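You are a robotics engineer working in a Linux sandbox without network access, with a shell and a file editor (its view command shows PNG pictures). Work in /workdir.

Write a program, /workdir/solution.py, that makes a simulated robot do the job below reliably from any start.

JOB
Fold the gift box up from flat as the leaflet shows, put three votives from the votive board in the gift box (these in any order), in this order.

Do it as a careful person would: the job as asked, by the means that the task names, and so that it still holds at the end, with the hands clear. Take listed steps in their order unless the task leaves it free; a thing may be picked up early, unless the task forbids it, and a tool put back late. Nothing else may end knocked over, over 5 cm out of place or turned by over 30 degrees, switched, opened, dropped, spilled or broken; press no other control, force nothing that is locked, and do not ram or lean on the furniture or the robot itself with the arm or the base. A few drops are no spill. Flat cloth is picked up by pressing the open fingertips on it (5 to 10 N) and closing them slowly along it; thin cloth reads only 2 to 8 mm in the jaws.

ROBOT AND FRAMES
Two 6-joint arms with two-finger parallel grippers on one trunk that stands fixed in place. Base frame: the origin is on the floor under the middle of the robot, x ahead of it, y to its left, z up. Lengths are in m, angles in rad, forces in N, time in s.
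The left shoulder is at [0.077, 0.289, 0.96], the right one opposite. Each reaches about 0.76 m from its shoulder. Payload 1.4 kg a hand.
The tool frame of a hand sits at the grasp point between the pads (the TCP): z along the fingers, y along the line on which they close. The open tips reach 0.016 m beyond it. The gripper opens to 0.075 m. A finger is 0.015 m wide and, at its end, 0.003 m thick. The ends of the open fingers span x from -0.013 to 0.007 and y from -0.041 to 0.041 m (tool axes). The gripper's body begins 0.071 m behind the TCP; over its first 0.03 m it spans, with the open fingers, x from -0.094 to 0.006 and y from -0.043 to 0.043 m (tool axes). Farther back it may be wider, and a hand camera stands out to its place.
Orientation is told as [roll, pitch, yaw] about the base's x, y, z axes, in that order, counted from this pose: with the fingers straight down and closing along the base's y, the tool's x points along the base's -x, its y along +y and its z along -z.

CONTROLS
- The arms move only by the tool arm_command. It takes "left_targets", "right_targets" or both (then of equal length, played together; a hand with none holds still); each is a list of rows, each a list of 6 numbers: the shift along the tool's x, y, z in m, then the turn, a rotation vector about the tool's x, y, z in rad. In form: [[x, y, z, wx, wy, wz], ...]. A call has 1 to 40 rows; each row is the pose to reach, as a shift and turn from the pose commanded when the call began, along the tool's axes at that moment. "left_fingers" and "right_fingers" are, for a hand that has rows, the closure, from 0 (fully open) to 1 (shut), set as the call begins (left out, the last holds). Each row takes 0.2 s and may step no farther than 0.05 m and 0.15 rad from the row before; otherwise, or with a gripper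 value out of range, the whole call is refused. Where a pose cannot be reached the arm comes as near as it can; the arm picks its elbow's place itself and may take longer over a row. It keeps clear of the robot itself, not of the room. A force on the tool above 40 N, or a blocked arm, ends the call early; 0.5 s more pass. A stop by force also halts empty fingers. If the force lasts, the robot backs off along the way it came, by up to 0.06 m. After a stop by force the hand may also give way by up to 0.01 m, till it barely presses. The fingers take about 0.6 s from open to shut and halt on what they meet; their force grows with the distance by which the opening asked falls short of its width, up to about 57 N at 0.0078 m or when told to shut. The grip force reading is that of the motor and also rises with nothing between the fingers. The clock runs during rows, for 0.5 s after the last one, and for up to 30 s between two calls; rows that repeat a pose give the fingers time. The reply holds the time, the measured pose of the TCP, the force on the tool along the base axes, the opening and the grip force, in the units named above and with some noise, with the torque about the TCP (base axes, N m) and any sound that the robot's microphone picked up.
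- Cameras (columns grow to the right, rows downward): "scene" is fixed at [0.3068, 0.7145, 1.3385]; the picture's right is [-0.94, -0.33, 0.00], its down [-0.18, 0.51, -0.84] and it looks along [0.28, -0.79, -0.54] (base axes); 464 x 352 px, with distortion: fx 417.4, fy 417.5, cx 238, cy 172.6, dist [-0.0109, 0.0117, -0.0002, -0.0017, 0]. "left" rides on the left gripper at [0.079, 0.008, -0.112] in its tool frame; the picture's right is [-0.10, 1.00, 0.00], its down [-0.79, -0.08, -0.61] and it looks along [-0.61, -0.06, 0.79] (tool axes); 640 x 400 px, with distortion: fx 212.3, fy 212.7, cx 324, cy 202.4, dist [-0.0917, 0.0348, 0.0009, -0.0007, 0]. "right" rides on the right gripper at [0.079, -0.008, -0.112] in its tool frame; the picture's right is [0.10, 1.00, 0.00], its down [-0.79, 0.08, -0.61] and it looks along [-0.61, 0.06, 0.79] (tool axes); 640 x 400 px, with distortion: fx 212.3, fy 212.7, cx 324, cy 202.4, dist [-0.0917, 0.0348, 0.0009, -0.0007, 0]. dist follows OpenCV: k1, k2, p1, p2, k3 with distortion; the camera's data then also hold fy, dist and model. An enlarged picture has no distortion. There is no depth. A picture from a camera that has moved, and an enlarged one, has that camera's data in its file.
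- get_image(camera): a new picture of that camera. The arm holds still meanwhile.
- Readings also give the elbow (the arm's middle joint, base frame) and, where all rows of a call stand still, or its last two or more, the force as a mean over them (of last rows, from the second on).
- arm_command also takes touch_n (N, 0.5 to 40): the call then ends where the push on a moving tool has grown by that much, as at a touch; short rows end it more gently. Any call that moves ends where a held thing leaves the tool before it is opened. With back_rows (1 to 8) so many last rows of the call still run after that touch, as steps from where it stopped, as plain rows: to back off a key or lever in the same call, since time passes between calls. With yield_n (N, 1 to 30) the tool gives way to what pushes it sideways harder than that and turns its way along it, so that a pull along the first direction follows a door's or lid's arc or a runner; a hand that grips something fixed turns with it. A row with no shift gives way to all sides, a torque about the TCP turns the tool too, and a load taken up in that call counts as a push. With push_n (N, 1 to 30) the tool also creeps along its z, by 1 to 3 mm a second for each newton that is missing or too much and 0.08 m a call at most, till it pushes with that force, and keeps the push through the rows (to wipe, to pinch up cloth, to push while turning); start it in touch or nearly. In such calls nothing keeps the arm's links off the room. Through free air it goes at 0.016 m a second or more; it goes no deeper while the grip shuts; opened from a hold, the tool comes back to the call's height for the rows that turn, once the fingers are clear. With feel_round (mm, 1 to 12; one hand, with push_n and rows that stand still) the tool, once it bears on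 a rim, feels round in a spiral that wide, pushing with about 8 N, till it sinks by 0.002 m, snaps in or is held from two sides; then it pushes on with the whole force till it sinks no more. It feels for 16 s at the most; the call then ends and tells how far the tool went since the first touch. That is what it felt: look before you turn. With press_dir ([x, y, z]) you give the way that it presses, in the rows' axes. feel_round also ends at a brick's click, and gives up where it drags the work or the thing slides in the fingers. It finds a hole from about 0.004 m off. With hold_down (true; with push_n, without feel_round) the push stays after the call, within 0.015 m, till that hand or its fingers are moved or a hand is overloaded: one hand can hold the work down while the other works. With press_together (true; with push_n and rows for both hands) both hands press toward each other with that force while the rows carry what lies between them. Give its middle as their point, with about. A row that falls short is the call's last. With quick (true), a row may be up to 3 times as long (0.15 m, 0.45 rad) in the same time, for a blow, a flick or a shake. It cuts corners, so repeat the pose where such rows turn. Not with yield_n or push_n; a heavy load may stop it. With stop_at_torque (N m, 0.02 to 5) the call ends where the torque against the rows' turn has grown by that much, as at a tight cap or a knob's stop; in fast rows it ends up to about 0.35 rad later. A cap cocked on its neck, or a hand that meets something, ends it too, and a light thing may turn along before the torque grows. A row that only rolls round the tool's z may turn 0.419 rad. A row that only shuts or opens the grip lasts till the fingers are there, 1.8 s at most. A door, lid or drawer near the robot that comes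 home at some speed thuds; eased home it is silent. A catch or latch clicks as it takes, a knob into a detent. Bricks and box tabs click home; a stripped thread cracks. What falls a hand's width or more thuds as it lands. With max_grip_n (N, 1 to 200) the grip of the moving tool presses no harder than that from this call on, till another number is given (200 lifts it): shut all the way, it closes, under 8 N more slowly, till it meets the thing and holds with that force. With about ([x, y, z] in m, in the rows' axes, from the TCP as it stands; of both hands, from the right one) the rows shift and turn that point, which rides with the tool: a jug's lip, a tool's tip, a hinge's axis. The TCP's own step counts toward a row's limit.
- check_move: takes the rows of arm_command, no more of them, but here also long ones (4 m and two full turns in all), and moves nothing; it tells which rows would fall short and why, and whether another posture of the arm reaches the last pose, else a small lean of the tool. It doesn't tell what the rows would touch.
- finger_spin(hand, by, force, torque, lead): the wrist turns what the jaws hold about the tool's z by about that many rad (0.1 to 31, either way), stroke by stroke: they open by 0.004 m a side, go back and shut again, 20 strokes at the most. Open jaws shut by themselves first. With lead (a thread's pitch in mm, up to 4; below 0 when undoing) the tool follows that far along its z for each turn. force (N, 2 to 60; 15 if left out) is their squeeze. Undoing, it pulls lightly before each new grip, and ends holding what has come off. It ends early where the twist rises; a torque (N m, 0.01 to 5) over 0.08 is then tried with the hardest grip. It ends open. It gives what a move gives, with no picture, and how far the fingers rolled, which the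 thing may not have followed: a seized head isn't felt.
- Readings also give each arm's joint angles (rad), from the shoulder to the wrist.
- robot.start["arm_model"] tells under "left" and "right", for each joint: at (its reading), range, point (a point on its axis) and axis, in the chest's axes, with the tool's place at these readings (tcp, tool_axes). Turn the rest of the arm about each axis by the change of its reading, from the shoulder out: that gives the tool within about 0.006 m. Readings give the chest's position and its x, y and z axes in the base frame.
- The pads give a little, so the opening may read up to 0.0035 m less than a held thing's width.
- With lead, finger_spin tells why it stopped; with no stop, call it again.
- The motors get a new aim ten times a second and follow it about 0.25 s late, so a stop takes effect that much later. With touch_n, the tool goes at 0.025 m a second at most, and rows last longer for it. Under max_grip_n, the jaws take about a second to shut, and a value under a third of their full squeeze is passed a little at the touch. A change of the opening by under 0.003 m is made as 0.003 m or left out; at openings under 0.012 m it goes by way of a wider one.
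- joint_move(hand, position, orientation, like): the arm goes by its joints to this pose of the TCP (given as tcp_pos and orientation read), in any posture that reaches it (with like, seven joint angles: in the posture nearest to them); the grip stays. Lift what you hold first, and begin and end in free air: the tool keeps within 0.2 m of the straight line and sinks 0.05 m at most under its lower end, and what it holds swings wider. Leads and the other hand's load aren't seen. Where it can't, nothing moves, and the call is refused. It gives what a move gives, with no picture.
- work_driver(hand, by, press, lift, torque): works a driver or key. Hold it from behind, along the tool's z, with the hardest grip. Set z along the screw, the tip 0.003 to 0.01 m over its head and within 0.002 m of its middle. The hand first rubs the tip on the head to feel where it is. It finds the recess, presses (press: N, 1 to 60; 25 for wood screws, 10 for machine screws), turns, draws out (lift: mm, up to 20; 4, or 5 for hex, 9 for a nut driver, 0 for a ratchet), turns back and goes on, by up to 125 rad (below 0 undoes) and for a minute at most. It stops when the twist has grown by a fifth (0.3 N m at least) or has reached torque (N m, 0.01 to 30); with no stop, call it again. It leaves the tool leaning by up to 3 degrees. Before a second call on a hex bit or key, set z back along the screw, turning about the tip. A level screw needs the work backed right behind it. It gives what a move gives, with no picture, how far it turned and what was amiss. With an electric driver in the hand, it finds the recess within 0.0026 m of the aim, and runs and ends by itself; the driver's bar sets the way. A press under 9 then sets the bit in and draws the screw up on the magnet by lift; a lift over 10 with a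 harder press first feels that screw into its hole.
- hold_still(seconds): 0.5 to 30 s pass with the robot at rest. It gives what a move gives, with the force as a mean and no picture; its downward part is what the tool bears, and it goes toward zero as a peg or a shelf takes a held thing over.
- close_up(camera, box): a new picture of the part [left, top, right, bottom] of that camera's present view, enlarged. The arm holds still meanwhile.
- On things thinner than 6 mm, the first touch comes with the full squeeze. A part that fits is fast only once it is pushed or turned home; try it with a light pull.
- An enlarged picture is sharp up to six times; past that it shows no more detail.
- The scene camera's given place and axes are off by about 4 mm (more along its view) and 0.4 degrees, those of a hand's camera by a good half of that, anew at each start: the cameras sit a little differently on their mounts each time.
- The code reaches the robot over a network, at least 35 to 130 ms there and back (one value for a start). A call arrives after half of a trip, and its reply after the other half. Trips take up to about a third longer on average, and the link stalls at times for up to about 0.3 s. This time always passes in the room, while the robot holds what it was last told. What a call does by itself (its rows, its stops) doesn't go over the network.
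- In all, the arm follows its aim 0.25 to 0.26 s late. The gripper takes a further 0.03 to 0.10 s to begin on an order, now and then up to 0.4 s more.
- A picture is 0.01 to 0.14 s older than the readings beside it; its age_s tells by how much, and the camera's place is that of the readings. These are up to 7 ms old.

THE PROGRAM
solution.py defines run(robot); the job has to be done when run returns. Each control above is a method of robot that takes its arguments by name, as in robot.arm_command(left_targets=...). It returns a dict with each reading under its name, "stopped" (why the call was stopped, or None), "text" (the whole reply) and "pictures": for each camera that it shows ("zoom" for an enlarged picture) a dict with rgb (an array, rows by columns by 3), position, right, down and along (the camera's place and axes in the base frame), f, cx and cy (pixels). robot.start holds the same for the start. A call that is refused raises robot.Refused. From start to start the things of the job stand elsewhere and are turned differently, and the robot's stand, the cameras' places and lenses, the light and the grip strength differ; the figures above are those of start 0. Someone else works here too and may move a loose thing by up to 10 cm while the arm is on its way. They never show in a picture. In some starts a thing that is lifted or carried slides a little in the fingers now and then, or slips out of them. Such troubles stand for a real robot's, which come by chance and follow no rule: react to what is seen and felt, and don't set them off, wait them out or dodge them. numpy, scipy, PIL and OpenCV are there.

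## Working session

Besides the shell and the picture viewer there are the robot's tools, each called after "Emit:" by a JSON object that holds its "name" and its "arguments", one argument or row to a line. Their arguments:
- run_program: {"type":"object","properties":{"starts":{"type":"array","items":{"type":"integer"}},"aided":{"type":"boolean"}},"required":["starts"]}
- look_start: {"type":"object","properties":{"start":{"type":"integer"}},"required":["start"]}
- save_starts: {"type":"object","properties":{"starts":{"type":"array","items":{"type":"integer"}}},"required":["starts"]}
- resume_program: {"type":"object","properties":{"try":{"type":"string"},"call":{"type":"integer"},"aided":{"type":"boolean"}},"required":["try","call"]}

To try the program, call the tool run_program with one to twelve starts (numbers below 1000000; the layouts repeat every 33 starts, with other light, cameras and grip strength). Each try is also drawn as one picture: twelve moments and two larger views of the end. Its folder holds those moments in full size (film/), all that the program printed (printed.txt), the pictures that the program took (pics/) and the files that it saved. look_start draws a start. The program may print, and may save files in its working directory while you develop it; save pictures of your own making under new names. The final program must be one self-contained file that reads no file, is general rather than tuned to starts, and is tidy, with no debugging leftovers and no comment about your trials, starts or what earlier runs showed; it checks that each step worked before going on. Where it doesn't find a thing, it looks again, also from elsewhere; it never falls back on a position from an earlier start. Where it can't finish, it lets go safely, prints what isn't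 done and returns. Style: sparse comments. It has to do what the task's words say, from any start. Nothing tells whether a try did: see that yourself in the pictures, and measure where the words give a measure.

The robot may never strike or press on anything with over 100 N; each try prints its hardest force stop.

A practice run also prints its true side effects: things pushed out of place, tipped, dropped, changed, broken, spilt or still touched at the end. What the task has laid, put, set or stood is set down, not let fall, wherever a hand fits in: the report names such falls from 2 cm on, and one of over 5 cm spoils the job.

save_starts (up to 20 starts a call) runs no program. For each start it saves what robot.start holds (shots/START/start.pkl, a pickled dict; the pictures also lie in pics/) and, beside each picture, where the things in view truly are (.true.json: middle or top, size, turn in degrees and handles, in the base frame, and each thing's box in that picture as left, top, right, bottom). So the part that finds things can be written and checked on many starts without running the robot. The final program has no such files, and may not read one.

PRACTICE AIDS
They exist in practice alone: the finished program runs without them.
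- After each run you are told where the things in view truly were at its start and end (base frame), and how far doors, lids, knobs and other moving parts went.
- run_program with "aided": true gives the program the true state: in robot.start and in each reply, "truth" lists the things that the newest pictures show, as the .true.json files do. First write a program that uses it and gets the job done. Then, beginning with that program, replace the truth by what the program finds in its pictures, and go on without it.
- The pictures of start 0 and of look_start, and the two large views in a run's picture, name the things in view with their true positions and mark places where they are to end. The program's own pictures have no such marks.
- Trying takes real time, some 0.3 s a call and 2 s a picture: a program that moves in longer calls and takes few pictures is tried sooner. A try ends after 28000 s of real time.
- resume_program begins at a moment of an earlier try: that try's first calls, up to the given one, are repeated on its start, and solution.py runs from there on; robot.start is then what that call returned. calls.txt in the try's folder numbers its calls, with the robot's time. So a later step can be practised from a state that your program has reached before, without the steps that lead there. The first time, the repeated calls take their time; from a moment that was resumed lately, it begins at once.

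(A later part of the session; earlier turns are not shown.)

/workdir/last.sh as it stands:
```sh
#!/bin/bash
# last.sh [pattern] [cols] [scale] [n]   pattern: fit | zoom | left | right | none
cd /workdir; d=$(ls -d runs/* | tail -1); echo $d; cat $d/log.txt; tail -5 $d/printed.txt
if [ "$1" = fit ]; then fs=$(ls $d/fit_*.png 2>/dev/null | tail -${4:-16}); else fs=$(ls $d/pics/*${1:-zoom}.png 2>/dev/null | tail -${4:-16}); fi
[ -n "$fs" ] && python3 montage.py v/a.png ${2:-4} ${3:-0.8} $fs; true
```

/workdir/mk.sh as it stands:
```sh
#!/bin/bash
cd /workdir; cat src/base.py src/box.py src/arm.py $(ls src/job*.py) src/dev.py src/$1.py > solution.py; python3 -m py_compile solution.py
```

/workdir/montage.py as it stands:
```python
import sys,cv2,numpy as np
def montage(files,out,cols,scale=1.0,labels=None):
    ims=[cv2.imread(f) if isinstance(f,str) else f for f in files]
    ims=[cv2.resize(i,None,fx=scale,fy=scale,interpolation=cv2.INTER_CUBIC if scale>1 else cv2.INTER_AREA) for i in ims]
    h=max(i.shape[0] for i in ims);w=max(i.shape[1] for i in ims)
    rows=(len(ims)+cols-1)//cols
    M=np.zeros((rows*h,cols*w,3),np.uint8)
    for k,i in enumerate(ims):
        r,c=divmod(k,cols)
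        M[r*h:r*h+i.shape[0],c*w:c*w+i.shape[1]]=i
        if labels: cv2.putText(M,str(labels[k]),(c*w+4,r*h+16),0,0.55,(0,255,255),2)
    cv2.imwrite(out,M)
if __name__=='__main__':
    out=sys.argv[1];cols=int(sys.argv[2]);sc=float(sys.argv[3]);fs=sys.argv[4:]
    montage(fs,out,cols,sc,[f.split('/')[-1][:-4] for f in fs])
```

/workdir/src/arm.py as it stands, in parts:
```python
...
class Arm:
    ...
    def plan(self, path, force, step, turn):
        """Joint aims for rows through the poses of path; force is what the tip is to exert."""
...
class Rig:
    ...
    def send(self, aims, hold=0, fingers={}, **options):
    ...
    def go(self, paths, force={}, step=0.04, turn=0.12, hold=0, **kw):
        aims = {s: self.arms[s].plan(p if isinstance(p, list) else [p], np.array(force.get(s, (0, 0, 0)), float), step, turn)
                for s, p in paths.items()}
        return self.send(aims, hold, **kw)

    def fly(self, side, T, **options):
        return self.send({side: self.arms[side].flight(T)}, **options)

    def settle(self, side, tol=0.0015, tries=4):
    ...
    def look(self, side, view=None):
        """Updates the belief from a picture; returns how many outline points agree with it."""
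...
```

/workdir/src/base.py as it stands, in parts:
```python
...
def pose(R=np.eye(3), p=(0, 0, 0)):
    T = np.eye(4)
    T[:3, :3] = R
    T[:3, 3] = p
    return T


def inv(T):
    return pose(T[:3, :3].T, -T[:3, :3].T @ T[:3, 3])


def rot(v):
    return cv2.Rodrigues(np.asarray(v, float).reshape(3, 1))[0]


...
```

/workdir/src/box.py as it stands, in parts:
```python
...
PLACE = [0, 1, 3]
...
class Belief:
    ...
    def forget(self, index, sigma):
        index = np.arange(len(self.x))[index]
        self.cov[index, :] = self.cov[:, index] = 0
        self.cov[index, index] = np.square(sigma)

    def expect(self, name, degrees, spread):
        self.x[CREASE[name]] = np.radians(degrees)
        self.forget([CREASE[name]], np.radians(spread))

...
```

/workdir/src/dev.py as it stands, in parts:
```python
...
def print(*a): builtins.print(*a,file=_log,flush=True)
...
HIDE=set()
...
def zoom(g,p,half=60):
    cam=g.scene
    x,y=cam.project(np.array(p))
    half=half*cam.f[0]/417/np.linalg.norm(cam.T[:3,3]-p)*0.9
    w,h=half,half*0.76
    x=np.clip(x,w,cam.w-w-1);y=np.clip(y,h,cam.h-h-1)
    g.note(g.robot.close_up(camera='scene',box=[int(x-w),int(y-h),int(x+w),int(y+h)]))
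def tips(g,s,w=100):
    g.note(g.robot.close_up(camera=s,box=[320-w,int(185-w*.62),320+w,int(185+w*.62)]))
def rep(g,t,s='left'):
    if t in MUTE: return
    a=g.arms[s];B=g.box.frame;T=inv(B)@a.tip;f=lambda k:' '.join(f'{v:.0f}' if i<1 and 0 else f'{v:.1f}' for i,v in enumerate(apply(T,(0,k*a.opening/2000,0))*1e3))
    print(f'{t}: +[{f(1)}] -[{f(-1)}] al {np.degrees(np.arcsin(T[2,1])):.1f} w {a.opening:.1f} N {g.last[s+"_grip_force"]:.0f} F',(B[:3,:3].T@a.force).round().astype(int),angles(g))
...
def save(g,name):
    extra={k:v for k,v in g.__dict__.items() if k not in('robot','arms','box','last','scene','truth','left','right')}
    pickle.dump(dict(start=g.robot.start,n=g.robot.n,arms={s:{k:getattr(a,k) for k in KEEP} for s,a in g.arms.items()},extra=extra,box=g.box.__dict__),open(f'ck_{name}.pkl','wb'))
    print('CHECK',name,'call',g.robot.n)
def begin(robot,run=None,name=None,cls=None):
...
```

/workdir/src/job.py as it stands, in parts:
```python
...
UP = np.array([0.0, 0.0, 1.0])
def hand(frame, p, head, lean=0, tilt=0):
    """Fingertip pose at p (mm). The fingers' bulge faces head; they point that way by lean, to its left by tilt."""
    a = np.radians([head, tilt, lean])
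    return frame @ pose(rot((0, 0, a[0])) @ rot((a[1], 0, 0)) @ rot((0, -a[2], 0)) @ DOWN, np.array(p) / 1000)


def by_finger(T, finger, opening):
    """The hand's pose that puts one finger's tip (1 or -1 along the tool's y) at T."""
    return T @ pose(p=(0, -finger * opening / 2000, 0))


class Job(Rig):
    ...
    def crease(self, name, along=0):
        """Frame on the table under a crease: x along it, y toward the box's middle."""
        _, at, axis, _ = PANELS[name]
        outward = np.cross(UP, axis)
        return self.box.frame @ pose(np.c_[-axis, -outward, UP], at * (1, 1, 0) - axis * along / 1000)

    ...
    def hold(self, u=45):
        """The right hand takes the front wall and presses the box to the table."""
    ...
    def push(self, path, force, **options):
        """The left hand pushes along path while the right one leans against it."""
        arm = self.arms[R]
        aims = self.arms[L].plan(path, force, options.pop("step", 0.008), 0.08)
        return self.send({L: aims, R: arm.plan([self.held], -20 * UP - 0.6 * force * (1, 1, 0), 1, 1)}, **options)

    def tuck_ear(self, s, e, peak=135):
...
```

Emit:
{"name": "resume_program", "arguments": {
  "try": "052_start12",
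  "call": 321,
  "aided": true
}}

```text
start 12: the program ran to its end; ended at 484 s after 20 calls; force stops 0; side effects: fair box front is still touched; fair box left side is still touched; fair box left inner is still touched; picture: runs/057_start12/film.png
truly, at the start (base frame, m): gift box middle [0.442, 0.194, 0.741], turned -88.0 degrees; votive middle [0.404, -0.104, 0.769], turned -88.0 degrees; gift box inside top [0.446, 0.194, 0.743], turned -88.0 degrees; votive middle [0.578, -0.098, 0.769], turned -88.0 degrees; votive middle [0.491, -0.101, 0.769], turned -88.0 degrees; gift box front wall middle [0.359, 0.191, 0.741], turned to -0.0 degrees (shut 90.0, open 0.0); gift box right front ear middle [0.365, 0.066, 0.741], turned to -0.0 degrees (shut 90.0, open 0.0); gift box left front ear middle [0.355, 0.315, 0.741], turned to -0.0 degrees (shut 90.0, open 0.0); gift box right outer wall middle [0.447, 0.064, 0.741], turned to 0.0 degrees (shut 90.0, open 0.0); gift box right wall top middle [0.449, 0.034, 0.741], turned to -0.0 degrees (shut 90.0, open 0.0); gift box left outer wall middle [0.436, 0.324, 0.741], turned to 0.0 degrees (shut 90.0, open 0.0); gift box right inner wall middle [0.45, 0.005, 0.741], turned to -0.0 degrees (shut 90.0, open 0.0); gift box left wall top middle [0.435, 0.354, 0.741], turned to -0.0 degrees (shut 90.0, open 0.0); gift box back wall middle [0.525, 0.198, 0.741], turned to -0.0 degrees (shut 90.0, open 0.0); gift box left inner wall middle [0.434, 0.383, 0.741], turned to -0.0 degrees (shut 90.0, open 0.0); gift box right back ear middle [0.529, 0.073, 0.741], turned to -0.0 degrees (shut 90.0, open 0.0)
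truly, at the end (base frame, m): gift box middle [0.38, 0.19, 0.741], turned -96.0 degrees; votive middle [0.404, -0.104, 0.769], turned -88.0 degrees; gift box inside top [0.384, 0.19, 0.743], turned -96.0 degrees; votive middle [0.578, -0.098, 0.769], turned -88.0 degrees; votive middle [0.491, -0.101, 0.769], turned -88.0 degrees; gift box left wall top middle [0.391, 0.292, 0.798], turned to 16.4 degrees (shut 90.0, open 0.0); gift box left inner wall middle [0.389, 0.275, 0.78], turned to 126.1 degrees (shut 90.0, open 0.0); gift box left outer wall middle [0.391, 0.293, 0.768], turned to 90.4 degrees (shut 90.0, open 0.0); gift box left front ear middle [0.359, 0.293, 0.767], turned to 89.9 degrees (shut 90.0, open 0.0); gift box front wall middle [0.324, 0.196, 0.768], turned to 88.3 degrees (shut 90.0, open 0.0); gift box left back ear middle [0.429, 0.286, 0.772], turned to 89.9 degrees (shut 90.0, open 0.0); gift box right front ear middle [0.307, 0.073, 0.767], turned to -8.7 degrees (shut 90.0, open 0.0); gift box right outer wall middle [0.367, 0.061, 0.742], turned to 0.7 degrees (shut 90.0, open 0.0); gift box back wall middle [0.443, 0.184, 0.767], turned to 76.6 degrees (shut 90.0, open 0.0); gift box right wall top middle [0.364, 0.031, 0.742], turned to -0.1 degrees (shut 90.0, open 0.0); gift box right back ear middle [0.431, 0.06, 0.766], turned to -2.9 degrees (shut 90.0, open 0.0)
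truly, parts that move: gift box front wall turns from 90 (shut) to 0 (open) degrees: -0 at the start, -0 to 88.3 on the way, 88.3 at the end; gift box right front ear turns from 90 (shut) to 0 (open) degrees: -0 at the start, -8.7 to -0 on the way, -8.7 at the end; gift box left front ear turns from 90 (shut) to 0 (open) degrees: -0 at the start, -0 to 107.8 on the way, 89.9 at the end; gift box right outer wall turns from 90 (shut) to 0 (open) degrees: 0 at the start, 0 to 0.7 on the way, 0.7 at the end; gift box right wall top turns from 90 (shut) to 0 (open) degrees: -0 at the start, -0.1 to -0 on the way, -0.1 at the end; gift box left outer wall turns from 90 (shut) to 0 (open) degrees: 0 at the start, 0 to 91.1 on the way, 90.4 at the end; gift box right inner wall turns from 90 (shut) to 0 (open) degrees: -0 at the start, -0 to -0 on the way, -0 at the end; gift box left wall top turns from 90 (shut) to 0 (open) degrees: -0 at the start, -0 to 16.4 on the way, 16.4 at the end
```

```bash
cd /workdir; ./last.sh zoom 3 0.8 4 | sed 's/box 0.38. 0.190 -96//'
```

```text
runs/057_start12
rim 105.91503677013753 20.57590919019715
start: +[-220.8 -10.1 4.4] -[-220.8 -10.1 4.4] al -20.0 w 0.0 N 0 F [ 0 -2  1] bw=73 fw=88 lbe=74 lfe=87 liw=21 lwt=1 
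103,6: +[-205.0 -14.0 4.2] -[-205.0 -14.0 4.2] al -20.5 w 0.0 N 0 F [-5  1  0] bw=73 fw=88 lbe=74 lfe=87 liw=25 lwt=1 
92,26: +[-192.4 -14.3 26.2] -[-192.4 -14.3 26.2] al -20.3 w 0.0 N 0 F [-4  2 -1] bw=73 fw=88 lbe=74 lfe=87 liw=38 low=5 lwt=7 
68,46: +[-171.2 -14.6 45.1] -[-171.2 -14.6 45.1] al -19.8 w 0.0 N 0 F [-2  2  0] bw=73 fw=88 lbe=74 lfe=87 liw=50 low=12 lwt=13 
43,62: +[-147.4 -14.3 60.6] -[-147.4 -14.3 60.6] al -19.5 w 0.0 N 0 F [-4  2  0] bw=73 fw=88 lbe=74 lfe=87 liw=63 low=27 lwt=14 
15,72: +[-156.3 -14.8 57.4] -[-118.2 -14.6 74.5] al -24.1 w 41.8 N 0 F [ 1 -3  1] bw=73 fw=88 lbe=74 lfe=87 liw=64 low=52 lwt=11 
-12,70: +[-125.4 -14.3 50.8] -[-87.5 -13.9 69.0] al -25.7 w 42.0 N 0 F [-3  2  1] bw=73 fw=88 lbe=83 lfe=88 liw=75 low=72 lwt=12 
-20,64: +[-115.9 -14.2 42.6] -[-78.0 -13.8 60.8] al -25.6 w 42.0 N 1 F [-1  0  2] bw=73 fw=88 lbe=86 lfe=88 liw=86 low=80 lwt=12 
-22,57: +[-113.4 -14.0 35.6] -[-75.5 -13.8 53.7] al -25.5 w 42.0 N 1 F [-1 -1  4] bw=73 fw=88 lbe=87 lfe=89 liw=97 low=83 lwt=12 
-22,50: +[-104.3 -13.7 38.7] -[-75.8 -13.5 50.9] al -23.2 w 31.0 N 13 F [-3  1  8] bw=73 fw=88 lbe=92 lfe=89 liw=110 low=85 lwt=2 
  TEXT stopped in row 2 (left hand): the held thing left the tool; the commanded pose is now the measured one
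-20,42: +[-101.0 -13.7 44.7] -[-78.6 -13.5 51.6] al -17.1 w 23.5 N 15 F [-1 -1  3] bw=75 fw=88 lbe=100 lfe=92 liw=112 low=90 
CHECK over call 338
w16: +[-100.4 -13.4 45.2] -[-79.2 -13.2 47.8] al -6.8 w 21.4 N 12 F [-2  1 22] bw=76 fw=88 lbe=97 lfe=108 liw=117 low=91 lwt=2 
w10: +[-100.6 -12.4 41.8] -[-84.0 -12.3 42.2] al -1.1 w 16.6 N 28 F [-1  1 17] bw=76 fw=88 lbe=90 lfe=90 liw=126 low=90 lwt=16 
CHECK shut call 341
```

```bash
cd /workdir; cat > src/e28.py <<'E'
def run(robot):
    g=begin(robot,'051','walls');robot=g.robot;HIDE.update(["rbe","rfe"])
    g.go({L:hand(g.box.frame,(-150,-20,110),60,10)})
    g.hold()
    for s in (-1,1):
        g.tuck_ear(s,-1,115)
    name=('outer',-1);K=g.crease(name,15);arm=g.arms[L]
    def at(r,z,gam,w): return by_finger(hand(K,(0,-r,z),180,0,-gam),-1,w)
    def F(i,d): return K[:3,1]*i-UP*d
    g.fly(L,at(135,60,25,0),fingers={L:0},max_grip_n=10)
    g.go({L:at(130,6,25,0)},step=0.015)
    save(g,'ears')
    up=pose(p=(0,0,0.04))@g.held
    g.go({R:g.held});rep(g,'free',R)
    g.go({R:up},step=0.01);g.settle(R,0.003);rep(g,'lifted',R)
    g.go({L:at(99,6,25,0)},step=0.01);g.settle(L);rep(g,'under')
    zoom(g,K[:3,3]+(0,0,.03),150)
    g.go({R:g.held},step=0.008);g.settle(R,0.002);rep(g,'down',R)
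    g.send({R: [q for share in (0.25, 0.5, 0.75, 1) for q in g.arms[R].plan([g.held], share * -20 * UP, 1, 1)]}); rep(g,'held',R)
    zoom(g,K[:3,3]+(0,0,.03),150)
    save(g,'under')
    for r,z,gam,w,fi,fd in ((88,27,25,0,1,-1),(70,48,25,0,1,-1),(45,66,20,0,1,-1),(20,76,20,0,1.5,0),(-5,78,20,40,2,0),(-18,70,20,40,3,3),(-25,58,20,40,2,5),(-25,50,18,34,2,7),(-22,41,12,28,1,8)):
        g.push([at(r,z,gam,w)],F(fi,fd),fingers={L:w},max_grip_n=200);rep(g,f'{r:.0f},{z:.0f}')
        if z in(58,41): zoom(g,K[:3,3]+(0,0,.05),100)
    save(g,'over')
    for w,gam,N in((18,5,15),(10,0,35)):
        g.push([at(2-w,28,gam,w)],F(1,7),fingers={L:w-8},max_grip_n=N,hold=4);rep(g,f'w{w}')
    zoom(g,K[:3,3]+(0,0,.05),100)
    save(g,'shut')
E
./mk.sh e28
```

```text
(no output)
```

Emit:
{"name": "resume_program", "arguments": {
  "try": "051_start12",
  "call": 264,
  "aided": true
}}

```text
start 12: the program ran to its end; ended at 449 s after 53 calls; force stops 0; side effects: fair box front is still touched; fair box left front ear is still touched; picture: runs/058_start12/film.png
truly, at the start (base frame, m): gift box middle [0.442, 0.194, 0.741], turned -88.0 degrees; votive middle [0.404, -0.104, 0.769], turned -88.0 degrees; gift box inside top [0.446, 0.194, 0.743], turned -88.0 degrees; votive middle [0.578, -0.098, 0.769], turned -88.0 degrees; votive middle [0.491, -0.101, 0.769], turned -88.0 degrees; gift box front wall middle [0.359, 0.191, 0.741], turned to -0.0 degrees (shut 90.0, open 0.0); gift box right front ear middle [0.365, 0.066, 0.741], turned to -0.0 degrees (shut 90.0, open 0.0); gift box left front ear middle [0.355, 0.315, 0.741], turned to -0.0 degrees (shut 90.0, open 0.0); gift box right outer wall middle [0.447, 0.064, 0.741], turned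 to 0.0 degrees (shut 90.0, open 0.0); gift box right wall top middle [0.449, 0.034, 0.741], turned to -0.0 degrees (shut 90.0, open 0.0); gift box left outer wall middle [0.436, 0.324, 0.741], turned to 0.0 degrees (shut 90.0, open 0.0); gift box right inner wall middle [0.45, 0.005, 0.741], turned to -0.0 degrees (shut 90.0, open 0.0); gift box left wall top middle [0.435, 0.354, 0.741], turned to -0.0 degrees (shut 90.0, open 0.0); gift box back wall middle [0.525, 0.198, 0.741], turned to -0.0 degrees (shut 90.0, open 0.0); gift box left inner wall middle [0.434, 0.383, 0.741], turned to -0.0 degrees (shut 90.0, open 0.0); gift box right back ear middle [0.529, 0.073, 0.741], turned to -0.0 degrees (shut 90.0, open 0.0)
truly, at the end (base frame, m): gift box middle [0.379, 0.18, 0.742], turned -96.0 degrees; gift box inside top [0.383, 0.18, 0.743], turned -96.0 degrees; votive middle [0.491, -0.101, 0.769], turned -88.0 degrees; gift box left front ear middle [0.358, 0.284, 0.766], turned to 88.7 degrees (shut 90.0, open 0.0); gift box left outer wall middle [0.392, 0.31, 0.742], turned to 0.1 degrees (shut 90.0, open 0.0); gift box front wall middle [0.323, 0.186, 0.768], turned to 90.7 degrees (shut 90.0, open 0.0); gift box left back ear middle [0.43, 0.286, 0.771], turned to 65.1 degrees (shut 90.0, open 0.0); gift box left wall top middle [0.396, 0.339, 0.744], turned to 32.8 degrees (shut 90.0, open 0.0); gift box right front ear middle [0.306, 0.063, 0.767], turned to -8.7 degrees (shut 90.0, open 0.0); gift box left inner wall middle [0.398, 0.363, 0.759], turned to -0.6 degrees (shut 90.0, open 0.0); gift box right outer wall middle [0.365, 0.051, 0.742], turned to 0.1 degrees (shut 90.0, open 0.0); gift box right wall top middle [0.362, 0.021, 0.742],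 turned to 0.0 degrees (shut 90.0, open 0.0); gift box back wall middle [0.44, 0.174, 0.768], turned to 77.9 degrees (shut 90.0, open 0.0); gift box right back ear middle [0.428, 0.05, 0.766], turned to -2.9 degrees (shut 90.0, open 0.0); gift box right inner wall middle [0.359, -0.008, 0.742], turned to -0.0 degrees (shut 90.0, open 0.0); votive board middle [0.491, -0.101, 0.743], turned -88.0 degrees
truly, parts that move: gift box front wall turns from 90 (shut) to 0 (open) degrees: -0 at the start, -0 to 91.6 on the way, 90.7 at the end; gift box right front ear turns from 90 (shut) to 0 (open) degrees: -0 at the start, -8.8 to -0 on the way, -8.7 at the end; gift box left front ear turns from 90 (shut) to 0 (open) degrees: -0 at the start, -7.7 to 134.5 on the way, 88.7 at the end; gift box right outer wall turns from 90 (shut) to 0 (open) degrees: 0 at the start, 0 to 0.2 on the way, 0.1 at the end; gift box right wall top turns from 90 (shut) to 0 (open) degrees: -0 at the start, -0 to -0 on the way, 0 at the end; gift box left outer wall turns from 90 (shut) to 0 (open) degrees: 0 at the start, 0 to 6.5 on the way, 0.1 at the end; gift box right inner wall turns from 90 (shut) to 0 (open) degrees: -0 at the start, -0 to -0 on the way, -0 at the end; gift box left wall top turns from 90 (shut) to 0 (open) degrees: -0 at the start, -0 to 70.8 on the way, 32.8 at the end
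```

```bash
cd /workdir; ./last.sh zoom 3 0.7 6 | sed 's/box 0.38. 0.190 -96//'
```

```text
runs/058_start12
  look#267 r 90 0.393 0.190 0.743 -95.7 w-=86 e--=-9 e-+=-9 w+=83 e+-=-2 e++=-11 | T bw=80 fw=81 lbe=-3 lfe=-8 box 0.385 0.188 -96
gripped: +[45.5 -60.3 18.1] -[45.5 -57.9 18.1] al 0.2 w 2.4 N 32 F [ 2 -2  1] bw=80 fw=90 lbe=-3 lfe=-8 box 0.379 0.189 -96
held: +[50.4 -64.2 12.1] -[50.4 -61.8 12.1] al 0.5 w 2.4 N 33 F [-1  0 19] bw=80 fw=90 lbe=-3 lfe=-8 box 0.379 0.189 -96
ear45: +[-129.7 -41.6 26.4] -[-129.7 -41.6 26.4] al 0.6 w 0.0 N 34 F [ 0 -3  0] bw=80 fw=90 lbe=-3 lfe=47 box 0.379 0.189 -96
ear90: +[-102.2 -24.9 25.7] -[-102.2 -24.9 25.7] al 0.5 w 0.0 N 33 F [-2  1  0] bw=80 fw=90 lbe=-3 lfe=99 box 0.379 0.189 -96
ear115: +[-84.1 -35.8 23.0] -[-84.1 -35.8 23.0] al 2.6 w 0.0 N 34 F [-2  1 -1] bw=80 fw=90 lbe=-3 lfe=134 box 0.379 0.189 -96
ear45: +[-130.4 38.8 20.4] -[-130.4 38.8 20.4] al 0.0 w 0.0 N 34 F [-2  4 -1] bw=93 fw=92 lbe=30 lfe=68 box 0.379 0.189 -96 t2
ear90: +[-102.6 19.6 20.3] -[-102.6 19.6 20.3] al 1.1 w 0.0 N 34 F [-2  3 -1] bw=79 fw=90 lbe=99 lfe=68 box 0.379 0.189 -96
ear115: +[-85.1 28.3 23.0] -[-85.1 28.3 23.0] al -0.7 w 0.0 N 34 F [-2  3 -1] bw=77 fw=90 lbe=131 lfe=68 box 0.379 0.189 -96
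CHECK ears call 286
free: +[45.4 -60.0 18.0] -[45.4 -57.6 17.9] al 0.5 w 2.4 N 32 F [ 3 -1  1] bw=76 fw=90 lbe=66 lfe=68 box 0.379 0.189 -95
lifted: +[46.5 -60.7 56.0] -[46.5 -58.3 56.0] al 0.2 w 2.4 N 33 F [-1  1 -2] bw=76 fw=74 lbe=65 lfe=68 box 0.377 0.186 -96 t16
under: +[-203.4 -13.5 6.4] -[-203.4 -13.5 6.4] al -24.6 w 0.0 N 34 F [-3  2 -2] bw=76 fw=76 lbe=65 lfe=68 liw=2 low=4 lwt=2 box 0.377 0.180 -96 t15
down: +[49.7 -61.8 17.7] -[49.7 -59.4 17.7] al 1.0 w 2.4 N 32 F [11 -3 11] bw=76 fw=91 lbe=65 lfe=68 liw=5 low=5 lwt=6 box 0.379 0.181 -96
held: +[54.4 -65.5 13.1] -[54.4 -63.1 13.0] al 1.3 w 2.4 N 32 F [ 4 -1 22] bw=76 fw=91 lbe=65 lfe=68 liw=5 low=5 lwt=6 box 0.379 0.181 -96
CHECK under call 303
88,27: +[-197.9 -12.7 24.4] -[-197.9 -12.7 24.4] al -24.1 w 0.0 N 34 F [-6  3 -1] bw=76 fw=90 lbe=65 lfe=68 liw=12 low=6 lwt=14 box 0.379 0.181 -96
70,48: +[-176.7 -13.0 45.9] -[-176.7 -13.0 45.9] al -24.2 w 0.0 N 33 F [-3  3 -1] bw=76 fw=90 lbe=65 lfe=68 liw=14 low=6 lwt=42 box 0.379 0.181 -96
45,66: +[-149.7 -14.7 64.6] -[-149.7 -14.7 64.6] al -20.1 w 0.0 N 34 F [-2  2  0] bw=76 fw=90 lbe=65 lfe=68 liw=9 low=4 lwt=71 box 0.379 0.181 -96
20,76: +[-116.5 -16.3 74.5] -[-116.5 -16.3 74.5] al -21.5 w 0.0 N 34 F [-1  2  0] bw=76 fw=90 lbe=65 lfe=68 lwt=33 box 0.379 0.181 -96
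-5,78: +[-125.0 -18.0 63.4] -[-87.8 -17.6 78.4] al -21.9 w 40.1 N 0 F [0 2 0] bw=76 fw=90 lbe=65 lfe=68 lwt=33 box 0.379 0.181 -96
-18,70: +[-111.5 -19.0 54.1] -[-74.3 -18.9 69.1] al -21.9 w 40.1 N 0 F [-1  1 -1] bw=76 fw=90 lbe=65 lfe=68 lwt=33 box 0.379 0.181 -96
-25,58: +[-106.7 -16.0 39.6] -[-69.5 -16.1 54.4] al -21.6 w 40.1 N 0 F [-1 -1  2] bw=76 fw=91 lbe=65 lfe=73 lwt=33 box 0.379 0.181 -96
-25,50: +[-106.7 -17.8 28.6] -[-74.3 -18.0 39.2] al -18.1 w 34.1 N 0 F [ 0 -1  2] bw=76 fw=91 lbe=65 lfe=76 lwt=33 box 0.379 0.181 -96
-22,41: +[-107.2 -18.9 20.7] -[-79.7 -19.1 26.6] al -12.0 w 28.1 N 0 F [-1  2  0] bw=76 fw=90 lbe=65 lfe=75 lwt=33 box 0.379 0.181 -96
CHECK over call 314
w18: +[-99.5 -21.7 13.4] -[-89.5 -21.6 14.3] al -4.9 w 10.1 N 0 F [-1  0  2] bw=78 fw=90 lbe=65 lfe=82 lwt=33 box 0.379 0.180 -96
w10: +[-94.9 -21.1 13.9] -[-92.5 -21.1 13.9] al -1.0 w 2.4 N 38 F [ 1  1 -2] bw=78 fw=91 lbe=65 lfe=89 lwt=33 box 0.379 0.180 -96
CHECK shut call 317
```

View /workdir/v/a.png

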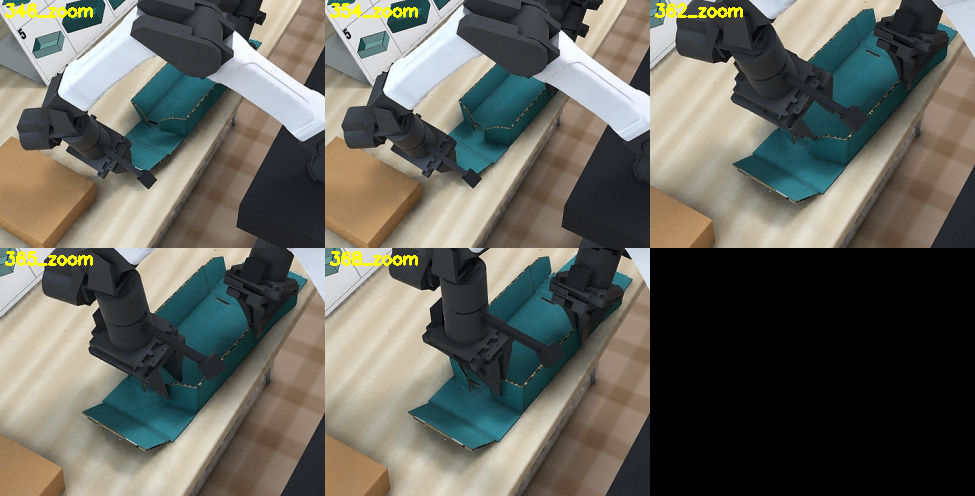

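```bash
cd /workdir; cat > src/e28.py <<'E'
def run(robot):
    g=begin(robot,'058','ears');robot=g.robot;HIDE.update(["rbe","rfe"])
    name=('outer',-1);K=g.crease(name,15);arm=g.arms[L]
    def at(r,z,gam,w): return by_finger(hand(K,(0,-r,z),180,0,-gam),-1,w)
    def F(i,d): return K[:3,1]*i-UP*d
    def d(a): return np.array([np.cos(np.radians(a)),np.sin(np.radians(a))])
    B=g.box.frame;P=B@pose(p=(0,-.0565,0))
    up=pose(p=(0,0,0.034))@P@pose(rot((np.radians(14),0,0)))@inv(P)@g.held
    g.go({R:g.held})
    g.go({R:up},step=0.01);g.settle(R,0.003);rep(g,'lifted',R)
    g.go({L:at(98,5,25,0)},step=0.01);g.settle(L);rep(g,'under')
    zoom(g,K[:3,3]+(0,0,.03),150)
    g.go({R:g.held},step=0.008);g.settle(R,0.002);rep(g,'down',R)
    g.send({R: [q for share in (0.25, 0.5, 0.75, 1) for q in g.arms[R].plan([g.held], share * -20 * UP, 1, 1)]}); rep(g,'held',R)
    save(g,'under')
    for r,z in((90,18),(81,29),(72,37)):
        g.push([at(r,z,25,0)],F(2,-1));rep(g,f'{r:.0f},{z:.0f}')
    for c1,c2,c3,gam,w in((25,62,12,22,0),(50,68,12,20,0),(70,75,12,20,48),(85,85,12,20,48),(85,100,14,20,46),(85,98,35,15,40),(87,95,55,10,32)):
        a=c1+c2+c3
        r,z=(0,1.4)+53.1*d(c1)+6.9*d(c1+c2)+28*d(a)+2*d(a-90)
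        f=3*d(a+90)
        g.push([at(r,z,gam,w)],F(-min(f[0],0),-f[1]),fingers={L:w},max_grip_n=200);rep(g,f'{c1},{c2},{c3} {r:.0f},{z:.0f}')
        if c3 in(14,55): zoom(g,K[:3,3]+(0,0,.05),100)
    save(g,'over')
    for w,gam,N in((18,5,15),(10,0,35)):
        g.push([at(2-w,22,gam,w)],F(1,4),fingers={L:w-8},max_grip_n=N,hold=4);rep(g,f'w{w}')
    zoom(g,K[:3,3]+(0,0,.05),100)
    save(g,'shut')
E
./mk.sh e28
```

```text
(no output)
```

Emit:
{"name": "resume_program", "arguments": {
  "try": "058_start12",
  "call": 286,
  "aided": true
}}

```text
start 12: the program ran to its end; ended at 449 s after 31 calls; force stops 0; side effects: fair box front is still touched; fair box left front ear is still touched; picture: runs/059_start12/film.png
truly, at the start (base frame, m): gift box middle [0.442, 0.194, 0.741], turned -88.0 degrees; votive middle [0.404, -0.104, 0.769], turned -88.0 degrees; gift box inside top [0.446, 0.194, 0.743], turned -88.0 degrees; votive middle [0.578, -0.098, 0.769], turned -88.0 degrees; votive middle [0.491, -0.101, 0.769], turned -88.0 degrees; gift box front wall middle [0.359, 0.191, 0.741], turned to -0.0 degrees (shut 90.0, open 0.0); gift box right front ear middle [0.365, 0.066, 0.741], turned to -0.0 degrees (shut 90.0, open 0.0); gift box left front ear middle [0.355, 0.315, 0.741], turned to -0.0 degrees (shut 90.0, open 0.0); gift box right outer wall middle [0.447, 0.064, 0.741], turned to 0.0 degrees (shut 90.0, open 0.0); gift box right wall top middle [0.449, 0.034, 0.741], turned to -0.0 degrees (shut 90.0, open 0.0); gift box left outer wall middle [0.436, 0.324, 0.741], turned to 0.0 degrees (shut 90.0, open 0.0); gift box right inner wall middle [0.45, 0.005, 0.741], turned to -0.0 degrees (shut 90.0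, open 0.0); gift box left wall top middle [0.435, 0.354, 0.741], turned to -0.0 degrees (shut 90.0, open 0.0); gift box back wall middle [0.525, 0.198, 0.741], turned to -0.0 degrees (shut 90.0, open 0.0); gift box left inner wall middle [0.434, 0.383, 0.741], turned to -0.0 degrees (shut 90.0, open 0.0); gift box right back ear middle [0.529, 0.073, 0.741], turned to -0.0 degrees (shut 90.0, open 0.0)
truly, at the end (base frame, m): gift box middle [0.379, 0.181, 0.742], turned -96.0 degrees; gift box inside top [0.383, 0.18, 0.743], turned -96.0 degrees; votive middle [0.491, -0.101, 0.769], turned -88.0 degrees; gift box left front ear middle [0.359, 0.284, 0.767], turned to 88.5 degrees (shut 90.0, open 0.0); gift box left outer wall middle [0.394, 0.31, 0.742], turned to 0.1 degrees (shut 90.0, open 0.0); gift box front wall middle [0.323, 0.187, 0.768], turned to 90.4 degrees (shut 90.0, open 0.0); gift box left back ear middle [0.432, 0.286, 0.771], turned to 65.0 degrees (shut 90.0, open 0.0); gift box left wall top middle [0.397, 0.338, 0.744], turned to 47.6 degrees (shut 90.0, open 0.0); gift box right front ear middle [0.306, 0.064, 0.767], turned to -8.7 degrees (shut 90.0, open 0.0); gift box left inner wall middle [0.399, 0.358, 0.766], turned to -0.3 degrees (shut 90.0, open 0.0); gift box right outer wall middle [0.365, 0.051, 0.742], turned to 0.1 degrees (shut 90.0, open 0.0); gift box right wall top middle [0.361, 0.022, 0.742], turned to 0.0 degrees (shut 90.0, open 0.0); gift box back wall middle [0.442, 0.174, 0.767], turned to 76.5 degrees (shut 90.0, open 0.0); gift box right back ear middle [0.428, 0.05, 0.766], turned to -2.9 degrees (shut 90.0, open 0.0); gift box right inner wall middle [0.358, -0.007, 0.742], turned to -0.0 degrees (shut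 90.0, open 0.0); mailing box middle [0.523, 0.532, 0.762], turned 177.0 degrees
truly, parts that move: gift box front wall turns from 90 (shut) to 0 (open) degrees: -0 at the start, -0 to 91.6 on the way, 90.4 at the end; gift box right front ear turns from 90 (shut) to 0 (open) degrees: -0 at the start, -8.8 to -0 on the way, -8.7 at the end; gift box left front ear turns from 90 (shut) to 0 (open) degrees: -0 at the start, -7.7 to 134.5 on the way, 88.5 at the end; gift box right outer wall turns from 90 (shut) to 0 (open) degrees: 0 at the start, 0 to 0.2 on the way, 0.1 at the end; gift box right wall top turns from 90 (shut) to 0 (open) degrees: -0 at the start, -0 to -0 on the way, 0 at the end; gift box left outer wall turns from 90 (shut) to 0 (open) degrees: 0 at the start, 0 to 7.2 on the way, 0.1 at the end; gift box right inner wall turns from 90 (shut) to 0 (open) degrees: -0 at the start, -0 to -0 on the way, -0 at the end; gift box left wall top turns from 90 (shut) to 0 (open) degrees: -0 at the start, -0 to 83.3 on the way, 47.6 at the end
```

```bash
cd /workdir; ./last.sh zoom 4 0.6 6 | sed 's/box 0.379 0.189 -96//'
```

```text
runs/059_start12
lifted: +[50.0 -67.8 46.0] -[50.0 -65.5 46.5] al -13.4 w 2.4 N 33 F [ 4 -1  0] bw=76 fw=71 lbe=65 lfe=68 low=1 box 0.376 0.182 -95 t5
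under: +[-201.8 -15.9 4.0] -[-201.8 -15.9 4.0] al -24.8 w 0.0 N 34 F [-1  0 -2] bw=76 fw=71 lbe=65 lfe=68 low=3 lwt=1 box 0.377 0.179 -96 t5
down: +[49.7 -62.2 17.7] -[49.7 -59.8 17.7] al 0.9 w 2.4 N 33 F [ 5 -1  9] bw=76 fw=90 lbe=65 lfe=68 liw=4 low=6 lwt=5 box 0.379 0.182 -96
held: +[55.0 -66.2 12.0] -[55.0 -63.8 12.0] al 1.3 w 2.4 N 33 F [ 2  1 21] bw=76 fw=90 lbe=65 lfe=68 liw=4 low=6 lwt=5 box 0.380 0.182 -96
CHECK under call 302
90,18: +[-199.1 -11.7 17.5] -[-199.1 -11.7 17.5] al -24.1 w 0.0 N 34 F [-5  3 -1] bw=76 fw=90 lbe=65 lfe=68 liw=10 low=7 lwt=11 box 0.380 0.182 -96
81,29: +[-191.6 -11.8 29.1] -[-191.6 -11.8 29.1] al -23.9 w 0.0 N 34 F [-6  1  1] bw=76 fw=90 lbe=65 lfe=68 liw=14 low=7 lwt=21 box 0.380 0.182 -96
72,37: +[-180.9 -11.9 38.6] -[-180.9 -11.9 38.6] al -24.1 w 0.0 N 34 F [-5  3  1] bw=76 fw=90 lbe=65 lfe=68 liw=14 low=7 lwt=36 box 0.380 0.182 -96
25,62,12 46,59: +[-143.6 -16.4 55.6] -[-143.6 -16.4 55.6] al -23.3 w 0.0 N 33 F [-3  2 -1] bw=76 fw=90 lbe=65 lfe=68 liw=11 low=7 lwt=83 box 0.380 0.182 -96
50,68,12 14,71: +[-111.2 -18.7 64.2] -[-111.2 -18.7 64.2] al -21.1 w 0.0 N 34 F [-1  2  0] bw=76 fw=90 lbe=65 lfe=68 lwt=48 box 0.380 0.182 -96
70,75,12 -12,68: +[-133.5 -17.4 47.4] -[-88.8 -17.4 64.2] al -20.5 w 47.8 N 0 F [-1  0  1] bw=76 fw=90 lbe=65 lfe=68 lwt=48 box 0.380 0.182 -96
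85,85,12 -30,57: +[-118.3 -15.0 35.8] -[-73.3 -15.3 51.8] al -19.6 w 47.8 N 0 F [0 0 1] bw=76 fw=90 lbe=65 lfe=68 lwt=48 box 0.380 0.182 -96
85,100,14 -29,46: +[-117.8 -14.5 27.0] -[-72.8 -14.6 43.0] al -19.6 w 47.8 N 0 F [0 0 2] bw=76 fw=90 lbe=65 lfe=68 lwt=48 box 0.380 0.182 -96
85,98,35 -26,38: +[-116.0 -17.3 21.1] -[-77.7 -17.5 31.2] al -14.8 w 39.6 N 0 F [-2  3 -1] bw=76 fw=90 lbe=65 lfe=68 lwt=48 box 0.380 0.182 -96
87,95,55 -21,32: +[-113.6 -17.7 20.1] -[-82.4 -17.7 25.7] al -10.2 w 31.7 N 0 F [ 0  3 -1] bw=76 fw=90 lbe=65 lfe=69 lwt=48 box 0.380 0.182 -96
CHECK over call 314
w18: +[-98.1 -18.9 14.2] -[-87.4 -18.9 15.1] al -5.3 w 10.8 N 0 F [-1 -1  2] bw=76 fw=90 lbe=65 lfe=84 lwt=48 box 0.379 0.181 -96
w10: +[-94.9 -17.9 14.6] -[-92.5 -17.9 14.6] al -0.7 w 2.4 N 38 F [1 2 0] bw=76 fw=90 lbe=65 lfe=88 lwt=48 box 0.379 0.181 -96
CHECK shut call 317
```

```bash
cd /workdir; ls runs/059_start12 runs/059_start12/pics | head -30; python3 montage.py v/a.png 2 1 $(ls runs/059_start12/pics/*zoom.png | head -1) $(ls runs/058_start12/pics/*zoom.png | head -1); cat runs/059_start12/calls.txt | sed -n '287,304p' | cut -c1-150
```

```text
runs/059_start12:
calls.txt
ck_over.pkl
ck_shut.pkl
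ck_under.pkl
film
film.png
log.txt
pics
printed.txt
solution.py

runs/059_start12/pics:
347_zoom.json
347_zoom.png
363_zoom.json
363_zoom.png
366_zoom.json
366_zoom.png
369_zoom.json
369_zoom.png
287 416.6 s arm_command
288 418.2 s arm_command
289 419.2 s arm_command
290 420.3 s arm_command
291 421.3 s arm_command
292 422.4 s arm_command
293 423.8 s arm_command
294 424.9 s arm_command
295 425.9 s arm_command
296 426.1 s close_up
297 427.7 s arm_command
298 428.8 s arm_command
299 429.9 s arm_command
300 430.9 s arm_command
301 431.9 s arm_command
302 433.4 s arm_command
303 434.4 s arm_command
304 435.5 s arm_command
```

View /workdir/v/a.png

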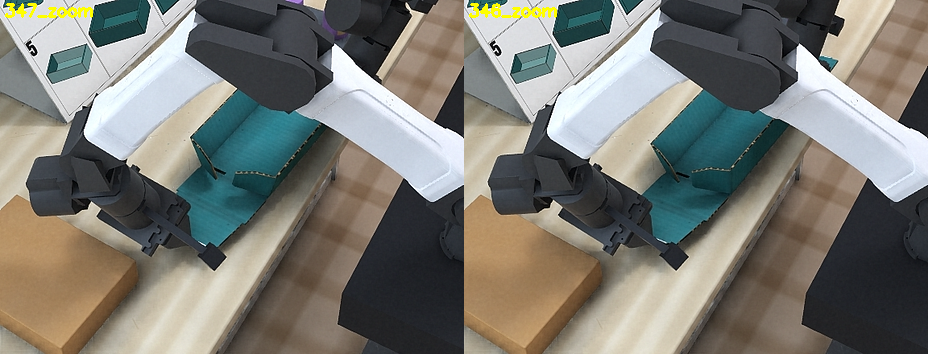

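```bash
cd /workdir; cat > src/e28.py <<'E'
def run(robot):
    g=begin(robot,'058','ears');robot=g.robot;HIDE.update(["rbe","rfe"])
    name=('outer',-1);K=g.crease(name,12);arm=g.arms[L];box=g.box;ra=g.arms[R]
    def at(r,z,gam,w): return by_finger(hand(K,(0,-r,z),180,0,-gam),-1,w)
    def F(i,d): return K[:3,1]*i-UP*d
    def d(a): return np.array([np.cos(np.radians(a)),np.sin(np.radians(a))])
    B=g.box.frame;P=B@pose(p=(0.045,0,0))
    up=pose(p=(0,0,0.052))@P@pose(rot((0,np.radians(4),0)))@inv(P)@g.held
    g.go({R:g.held})
    g.go({R:up},step=0.012);g.settle(R,0.003,2);rep(g,'lifted',R);print(np.degrees(ra.q).round(),np.degrees(ra.goal).round())
    g.go({L:at(91,5,25,0)},step=0.01);g.settle(L);rep(g,'under')
    tips(g,L,200)
    g.go({R:g.held},step=0.008);rep(g,'down',R)
    g.send({R: [q for share in (0.25, 0.5, 0.75, 1) for q in g.arms[R].plan([g.held], share * -20 * UP, 1, 1)]}); rep(g,'held',R);rep(g,'landed')
    box.forget(PLACE,(.006,.006,.03));box.expect(('outer',-1),12,5);box.expect(('top',-1),6,3);box.expect(('inner',-1),5,3)
    g.look(L);K=g.crease(name,12);rep(g,'seen')
    save(g,'under')
    for r,z,gam in((81,31,25),(64,54,25),(46,69,22),(24,80,20),(-4,82,20)):
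        g.push([at(r,z,gam,0)],F(1,-1));rep(g,f'{r:.0f},{z:.0f}')
    for c1,c2,c3,gam,w in((90,45,12,20,44),(87,80,12,20,44),(85,100,14,20,44),(85,98,35,15,38),(87,95,55,10,30)):
        a=c1+c2+c3
        r,z=(0,1.4)+53.1*d(c1)+6.9*d(c1+c2)+24*d(a)+2*d(a-90)
        f=3.5*d(a+90)
        g.push([at(r,z,gam,w)],F(-min(f[0],0),-f[1]),fingers={L:w},max_grip_n=200);rep(g,f'{c1},{c2},{c3} {r:.0f},{z:.0f}')
        if c3 in(14,55): zoom(g,K[:3,3]+(0,0,.05),100)
    save(g,'over')
    for w,gam,N in((18,5,15),(10,0,35)):
        g.push([at(2-w,22,gam,w)],F(1,4),fingers={L:w-8},max_grip_n=N,hold=4);rep(g,f'w{w}')
    zoom(g,K[:3,3]+(0,0,.05),100)
    save(g,'shut')
E
./mk.sh e28
```

```text
(no output)
```

Emit:
{"name": "resume_program", "arguments": {
  "try": "058_start12",
  "call": 286,
  "aided": true
}}

```text
start 12: the program ran to its end; ended at 448 s after 28 calls; force stops 0; side effects: fair box is still touched; fair box front is still touched; fair box left front ear is still touched; picture: runs/060_start12/film.png
truly, at the start (base frame, m): gift box middle [0.442, 0.194, 0.741], turned -88.0 degrees; votive middle [0.404, -0.104, 0.769], turned -88.0 degrees; gift box inside top [0.446, 0.194, 0.743], turned -88.0 degrees; votive middle [0.578, -0.098, 0.769], turned -88.0 degrees; votive middle [0.491, -0.101, 0.769], turned -88.0 degrees; gift box front wall middle [0.359, 0.191, 0.741], turned to -0.0 degrees (shut 90.0, open 0.0); gift box right front ear middle [0.365, 0.066, 0.741], turned to -0.0 degrees (shut 90.0, open 0.0); gift box left front ear middle [0.355, 0.315, 0.741], turned to -0.0 degrees (shut 90.0, open 0.0); gift box right outer wall middle [0.447, 0.064, 0.741], turned to 0.0 degrees (shut 90.0, open 0.0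); gift box right wall top middle [0.449, 0.034, 0.741], turned to -0.0 degrees (shut 90.0, open 0.0); gift box left outer wall middle [0.436, 0.324, 0.741], turned to 0.0 degrees (shut 90.0, open 0.0); gift box right inner wall middle [0.45, 0.005, 0.741], turned to -0.0 degrees (shut 90.0, open 0.0); gift box left wall top middle [0.435, 0.354, 0.741], turned to -0.0 degrees (shut 90.0, open 0.0); gift box back wall middle [0.525, 0.198, 0.741], turned to -0.0 degrees (shut 90.0, open 0.0); gift box left inner wall middle [0.434, 0.383, 0.741], turned to -0.0 degrees (shut 90.0, open 0.0); gift box right back ear middle [0.529, 0.073, 0.741], turned to -0.0 degrees (shut 90.0, open 0.0)
truly, at the end (base frame, m): gift box middle [0.375, 0.174, 0.742], turned -96.0 degrees; votive middle [0.404, -0.104, 0.769], turned -88.0 degrees; gift box inside top [0.379, 0.173, 0.743], turned -96.0 degrees; votive middle [0.578, -0.098, 0.769], turned -88.0 degrees; votive middle [0.491, -0.101, 0.769], turned -88.0 degrees; gift box left front ear middle [0.354, 0.277, 0.766], turned to 89.3 degrees (shut 90.0, open 0.0); gift box left outer wall middle [0.389, 0.303, 0.742], turned to 0.1 degrees (shut 90.0, open 0.0); gift box front wall middle [0.319, 0.18, 0.768], turned to 90.7 degrees (shut 90.0, open 0.0); gift box left back ear middle [0.428, 0.28, 0.771], turned to 63.6 degrees (shut 90.0, open 0.0); gift box left wall top middle [0.392, 0.332, 0.744], turned to 33.7 degrees (shut 90.0, open 0.0); gift box right front ear middle [0.302, 0.057, 0.767], turned to -8.7 degrees (shut 90.0, open 0.0); gift box left inner wall middle [0.394, 0.357, 0.76], turned to -0.5 degrees (shut 90.0, open 0.0); gift box right outer wall middle [0.361, 0.045, 0.742], turned to 0.1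 degrees (shut 90.0, open 0.0); gift box right wall top middle [0.358, 0.015, 0.742], turned to 0.0 degrees (shut 90.0, open 0.0); gift box back wall middle [0.438, 0.167, 0.767], turned to 76.1 degrees (shut 90.0, open 0.0); gift box right back ear middle [0.425, 0.043, 0.766], turned to -2.9 degrees (shut 90.0, open 0.0)
truly, parts that move: gift box front wall turns from 90 (shut) to 0 (open) degrees: -0 at the start, -0 to 90.9 on the way, 90.7 at the end; gift box right front ear turns from 90 (shut) to 0 (open) degrees: -0 at the start, -8.8 to -0 on the way, -8.7 at the end; gift box left front ear turns from 90 (shut) to 0 (open) degrees: -0 at the start, -0 to 89.3 on the way, 89.3 at the end; gift box right outer wall turns from 90 (shut) to 0 (open) degrees: 0 at the start, 0 to 0.2 on the way, 0.1 at the end; gift box right wall top turns from 90 (shut) to 0 (open) degrees: -0 at the start, -0 to -0 on the way, 0 at the end; gift box left outer wall turns from 90 (shut) to 0 (open) degrees: 0 at the start, 0 to 7.7 on the way, 0.1 at the end; gift box right inner wall turns from 90 (shut) to 0 (open) degrees: -0 at the start, -0 to -0 on the way, -0 at the end; gift box left wall top turns from 90 (shut) to 0 (open) degrees: -0 at the start, -0 to 53.8 on the way, 33.7 at the end
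```

```bash
cd /workdir; ./last.sh zoom 4 0.6 6 | sed 's/box 0.379 0.189 -96//'; d=$(ls -d runs/* | tail -1); python3 montage.py v/a.png 3 0.7 $d/fit*.png $d/pics/*zoom.png
```

```text
runs/060_start12
lifted: +[47.7 -61.2 70.6] -[47.7 -58.8 70.6] al 0.4 w 2.4 N 33 F [-2  1 -1] bw=76 fw=72 lbe=65 lfe=68 box 0.373 0.189 -95 t19
[ 56.  38.  93.  14.  72. -21.] [ 56.  38.  93.  14.  71. -21.]
under: +[-194.0 -9.4 6.0] -[-194.0 -9.4 6.0] al -24.9 w 0.0 N 34 F [-4  3 -1] bw=76 fw=72 lbe=65 lfe=68 liw=5 low=8 lwt=6 box 0.369 0.176 -96 t19
down: +[57.8 -65.0 18.3] -[57.8 -62.6 18.2] al 1.2 w 2.4 N 33 F [ 9 -3  3] bw=76 fw=91 lbe=65 lfe=67 liw=12 low=5 lwt=13 box 0.375 0.175 -96
held: +[60.7 -68.0 13.5] -[60.7 -65.6 13.4] al 1.7 w 2.4 N 32 F [ 6 -2 23] bw=76 fw=91 lbe=65 lfe=67 liw=12 low=5 lwt=13 box 0.375 0.175 -96
landed: +[-190.4 -12.8 8.4] -[-190.4 -12.8 8.4] al -25.6 w 0.0 N 34 F [-5  1 -1] bw=76 fw=91 lbe=65 lfe=67 liw=12 low=5 lwt=13 box 0.375 0.175 -96
  look#299 l 138 0.385 0.180 0.743 -95.8 w-=86 e--=60~10 e-+=-8 w+=83 e+-=60~10 e++=-11 o-=5 t-=6~3 i-=5~3 | T bw=76 fw=91 lbe=65 lfe=67 liw=12 low=5 lwt=13 box 0.375 0.175 -96
seen: +[-201.4 -6.6 8.8] -[-201.4 -6.6 8.8] al -25.7 w 0.0 N 34 F [-5  1 -1] bw=76 fw=91 lbe=65 lfe=67 liw=12 low=5 lwt=13 box 0.375 0.175 -96
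CHECK under call 299
81,31: +[-188.3 -7.4 28.9] -[-188.3 -7.4 28.9] al -24.6 w 0.0 N 34 F [-4  4 -1] bw=76 fw=90 lbe=65 lfe=67 liw=14 low=7 lwt=29 box 0.375 0.175 -96
64,54: +[-169.3 -10.4 48.8] -[-169.3 -10.4 48.8] al -24.7 w 0.0 N 34 F [-3  2 -2] bw=76 fw=90 lbe=65 lfe=68 liw=12 low=8 lwt=54 box 0.375 0.175 -96
46,69: +[-147.7 -10.6 67.3] -[-147.7 -10.6 67.3] al -22.2 w 0.0 N 34 F [-1  3  0] bw=76 fw=90 lbe=65 lfe=68 lwt=34 box 0.375 0.175 -96
24,80: +[-121.4 -13.9 80.1] -[-121.4 -13.9 80.1] al -21.4 w 0.0 N 34 F [0 2 0] bw=76 fw=91 lbe=65 lfe=68 lwt=34 box 0.375 0.175 -96
-4,82: +[-93.9 -13.7 82.7] -[-93.9 -13.7 82.7] al -21.0 w 0.0 N 34 F [-2  3  0] bw=76 fw=91 lbe=65 lfe=68 lwt=34 box 0.375 0.175 -96
90,45,12 -24,74: +[-114.5 -14.7 54.6] -[-73.1 -14.6 70.5] al -21.1 w 44.4 N 0 F [0 0 1] bw=76 fw=91 lbe=65 lfe=68 lwt=34 box 0.375 0.175 -96
87,80,12 -28,58: +[-115.3 -11.9 38.9] -[-73.6 -12.0 54.3] al -20.4 w 44.4 N 0 F [0 0 0] bw=76 fw=91 lbe=65 lfe=68 lwt=34 box 0.375 0.175 -96
85,100,14 -26,48: +[-118.3 -10.3 28.4] -[-76.6 -10.7 43.7] al -20.1 w 44.4 N 0 F [0 1 1] bw=76 fw=91 lbe=65 lfe=70 lwt=34 box 0.375 0.175 -96
85,98,35 -22,41: +[-118.2 -14.9 23.2] -[-81.1 -15.0 33.0] al -14.9 w 38.4 N 0 F [ 0  2 -1] bw=76 fw=91 lbe=65 lfe=68 lwt=34 box 0.375 0.175 -96
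87,95,55 -19,35: +[-113.7 -14.1 23.8] -[-83.9 -14.1 29.1] al -10.1 w 30.2 N 0 F [-1  2 -1] bw=76 fw=91 lbe=65 lfe=72 lwt=34 box 0.375 0.175 -96
CHECK over call 311
w18: +[-99.8 -13.5 14.5] -[-87.3 -13.5 15.6] al -5.3 w 12.5 N 0 F [0 0 2] bw=76 fw=91 lbe=65 lfe=87 lwt=34 box 0.375 0.174 -96
  TEXT stopped in row 6 (left hand): the held thing left the tool; the commanded pose is now the measured one
w10: +[-97.1 -14.1 14.1] -[-94.9 -14.0 14.1] al -0.4 w 2.2 N 48 F [1 0 0] bw=76 fw=91 lbe=64 lfe=89 lwt=34 box 0.375 0.174 -96
CHECK shut call 314
```

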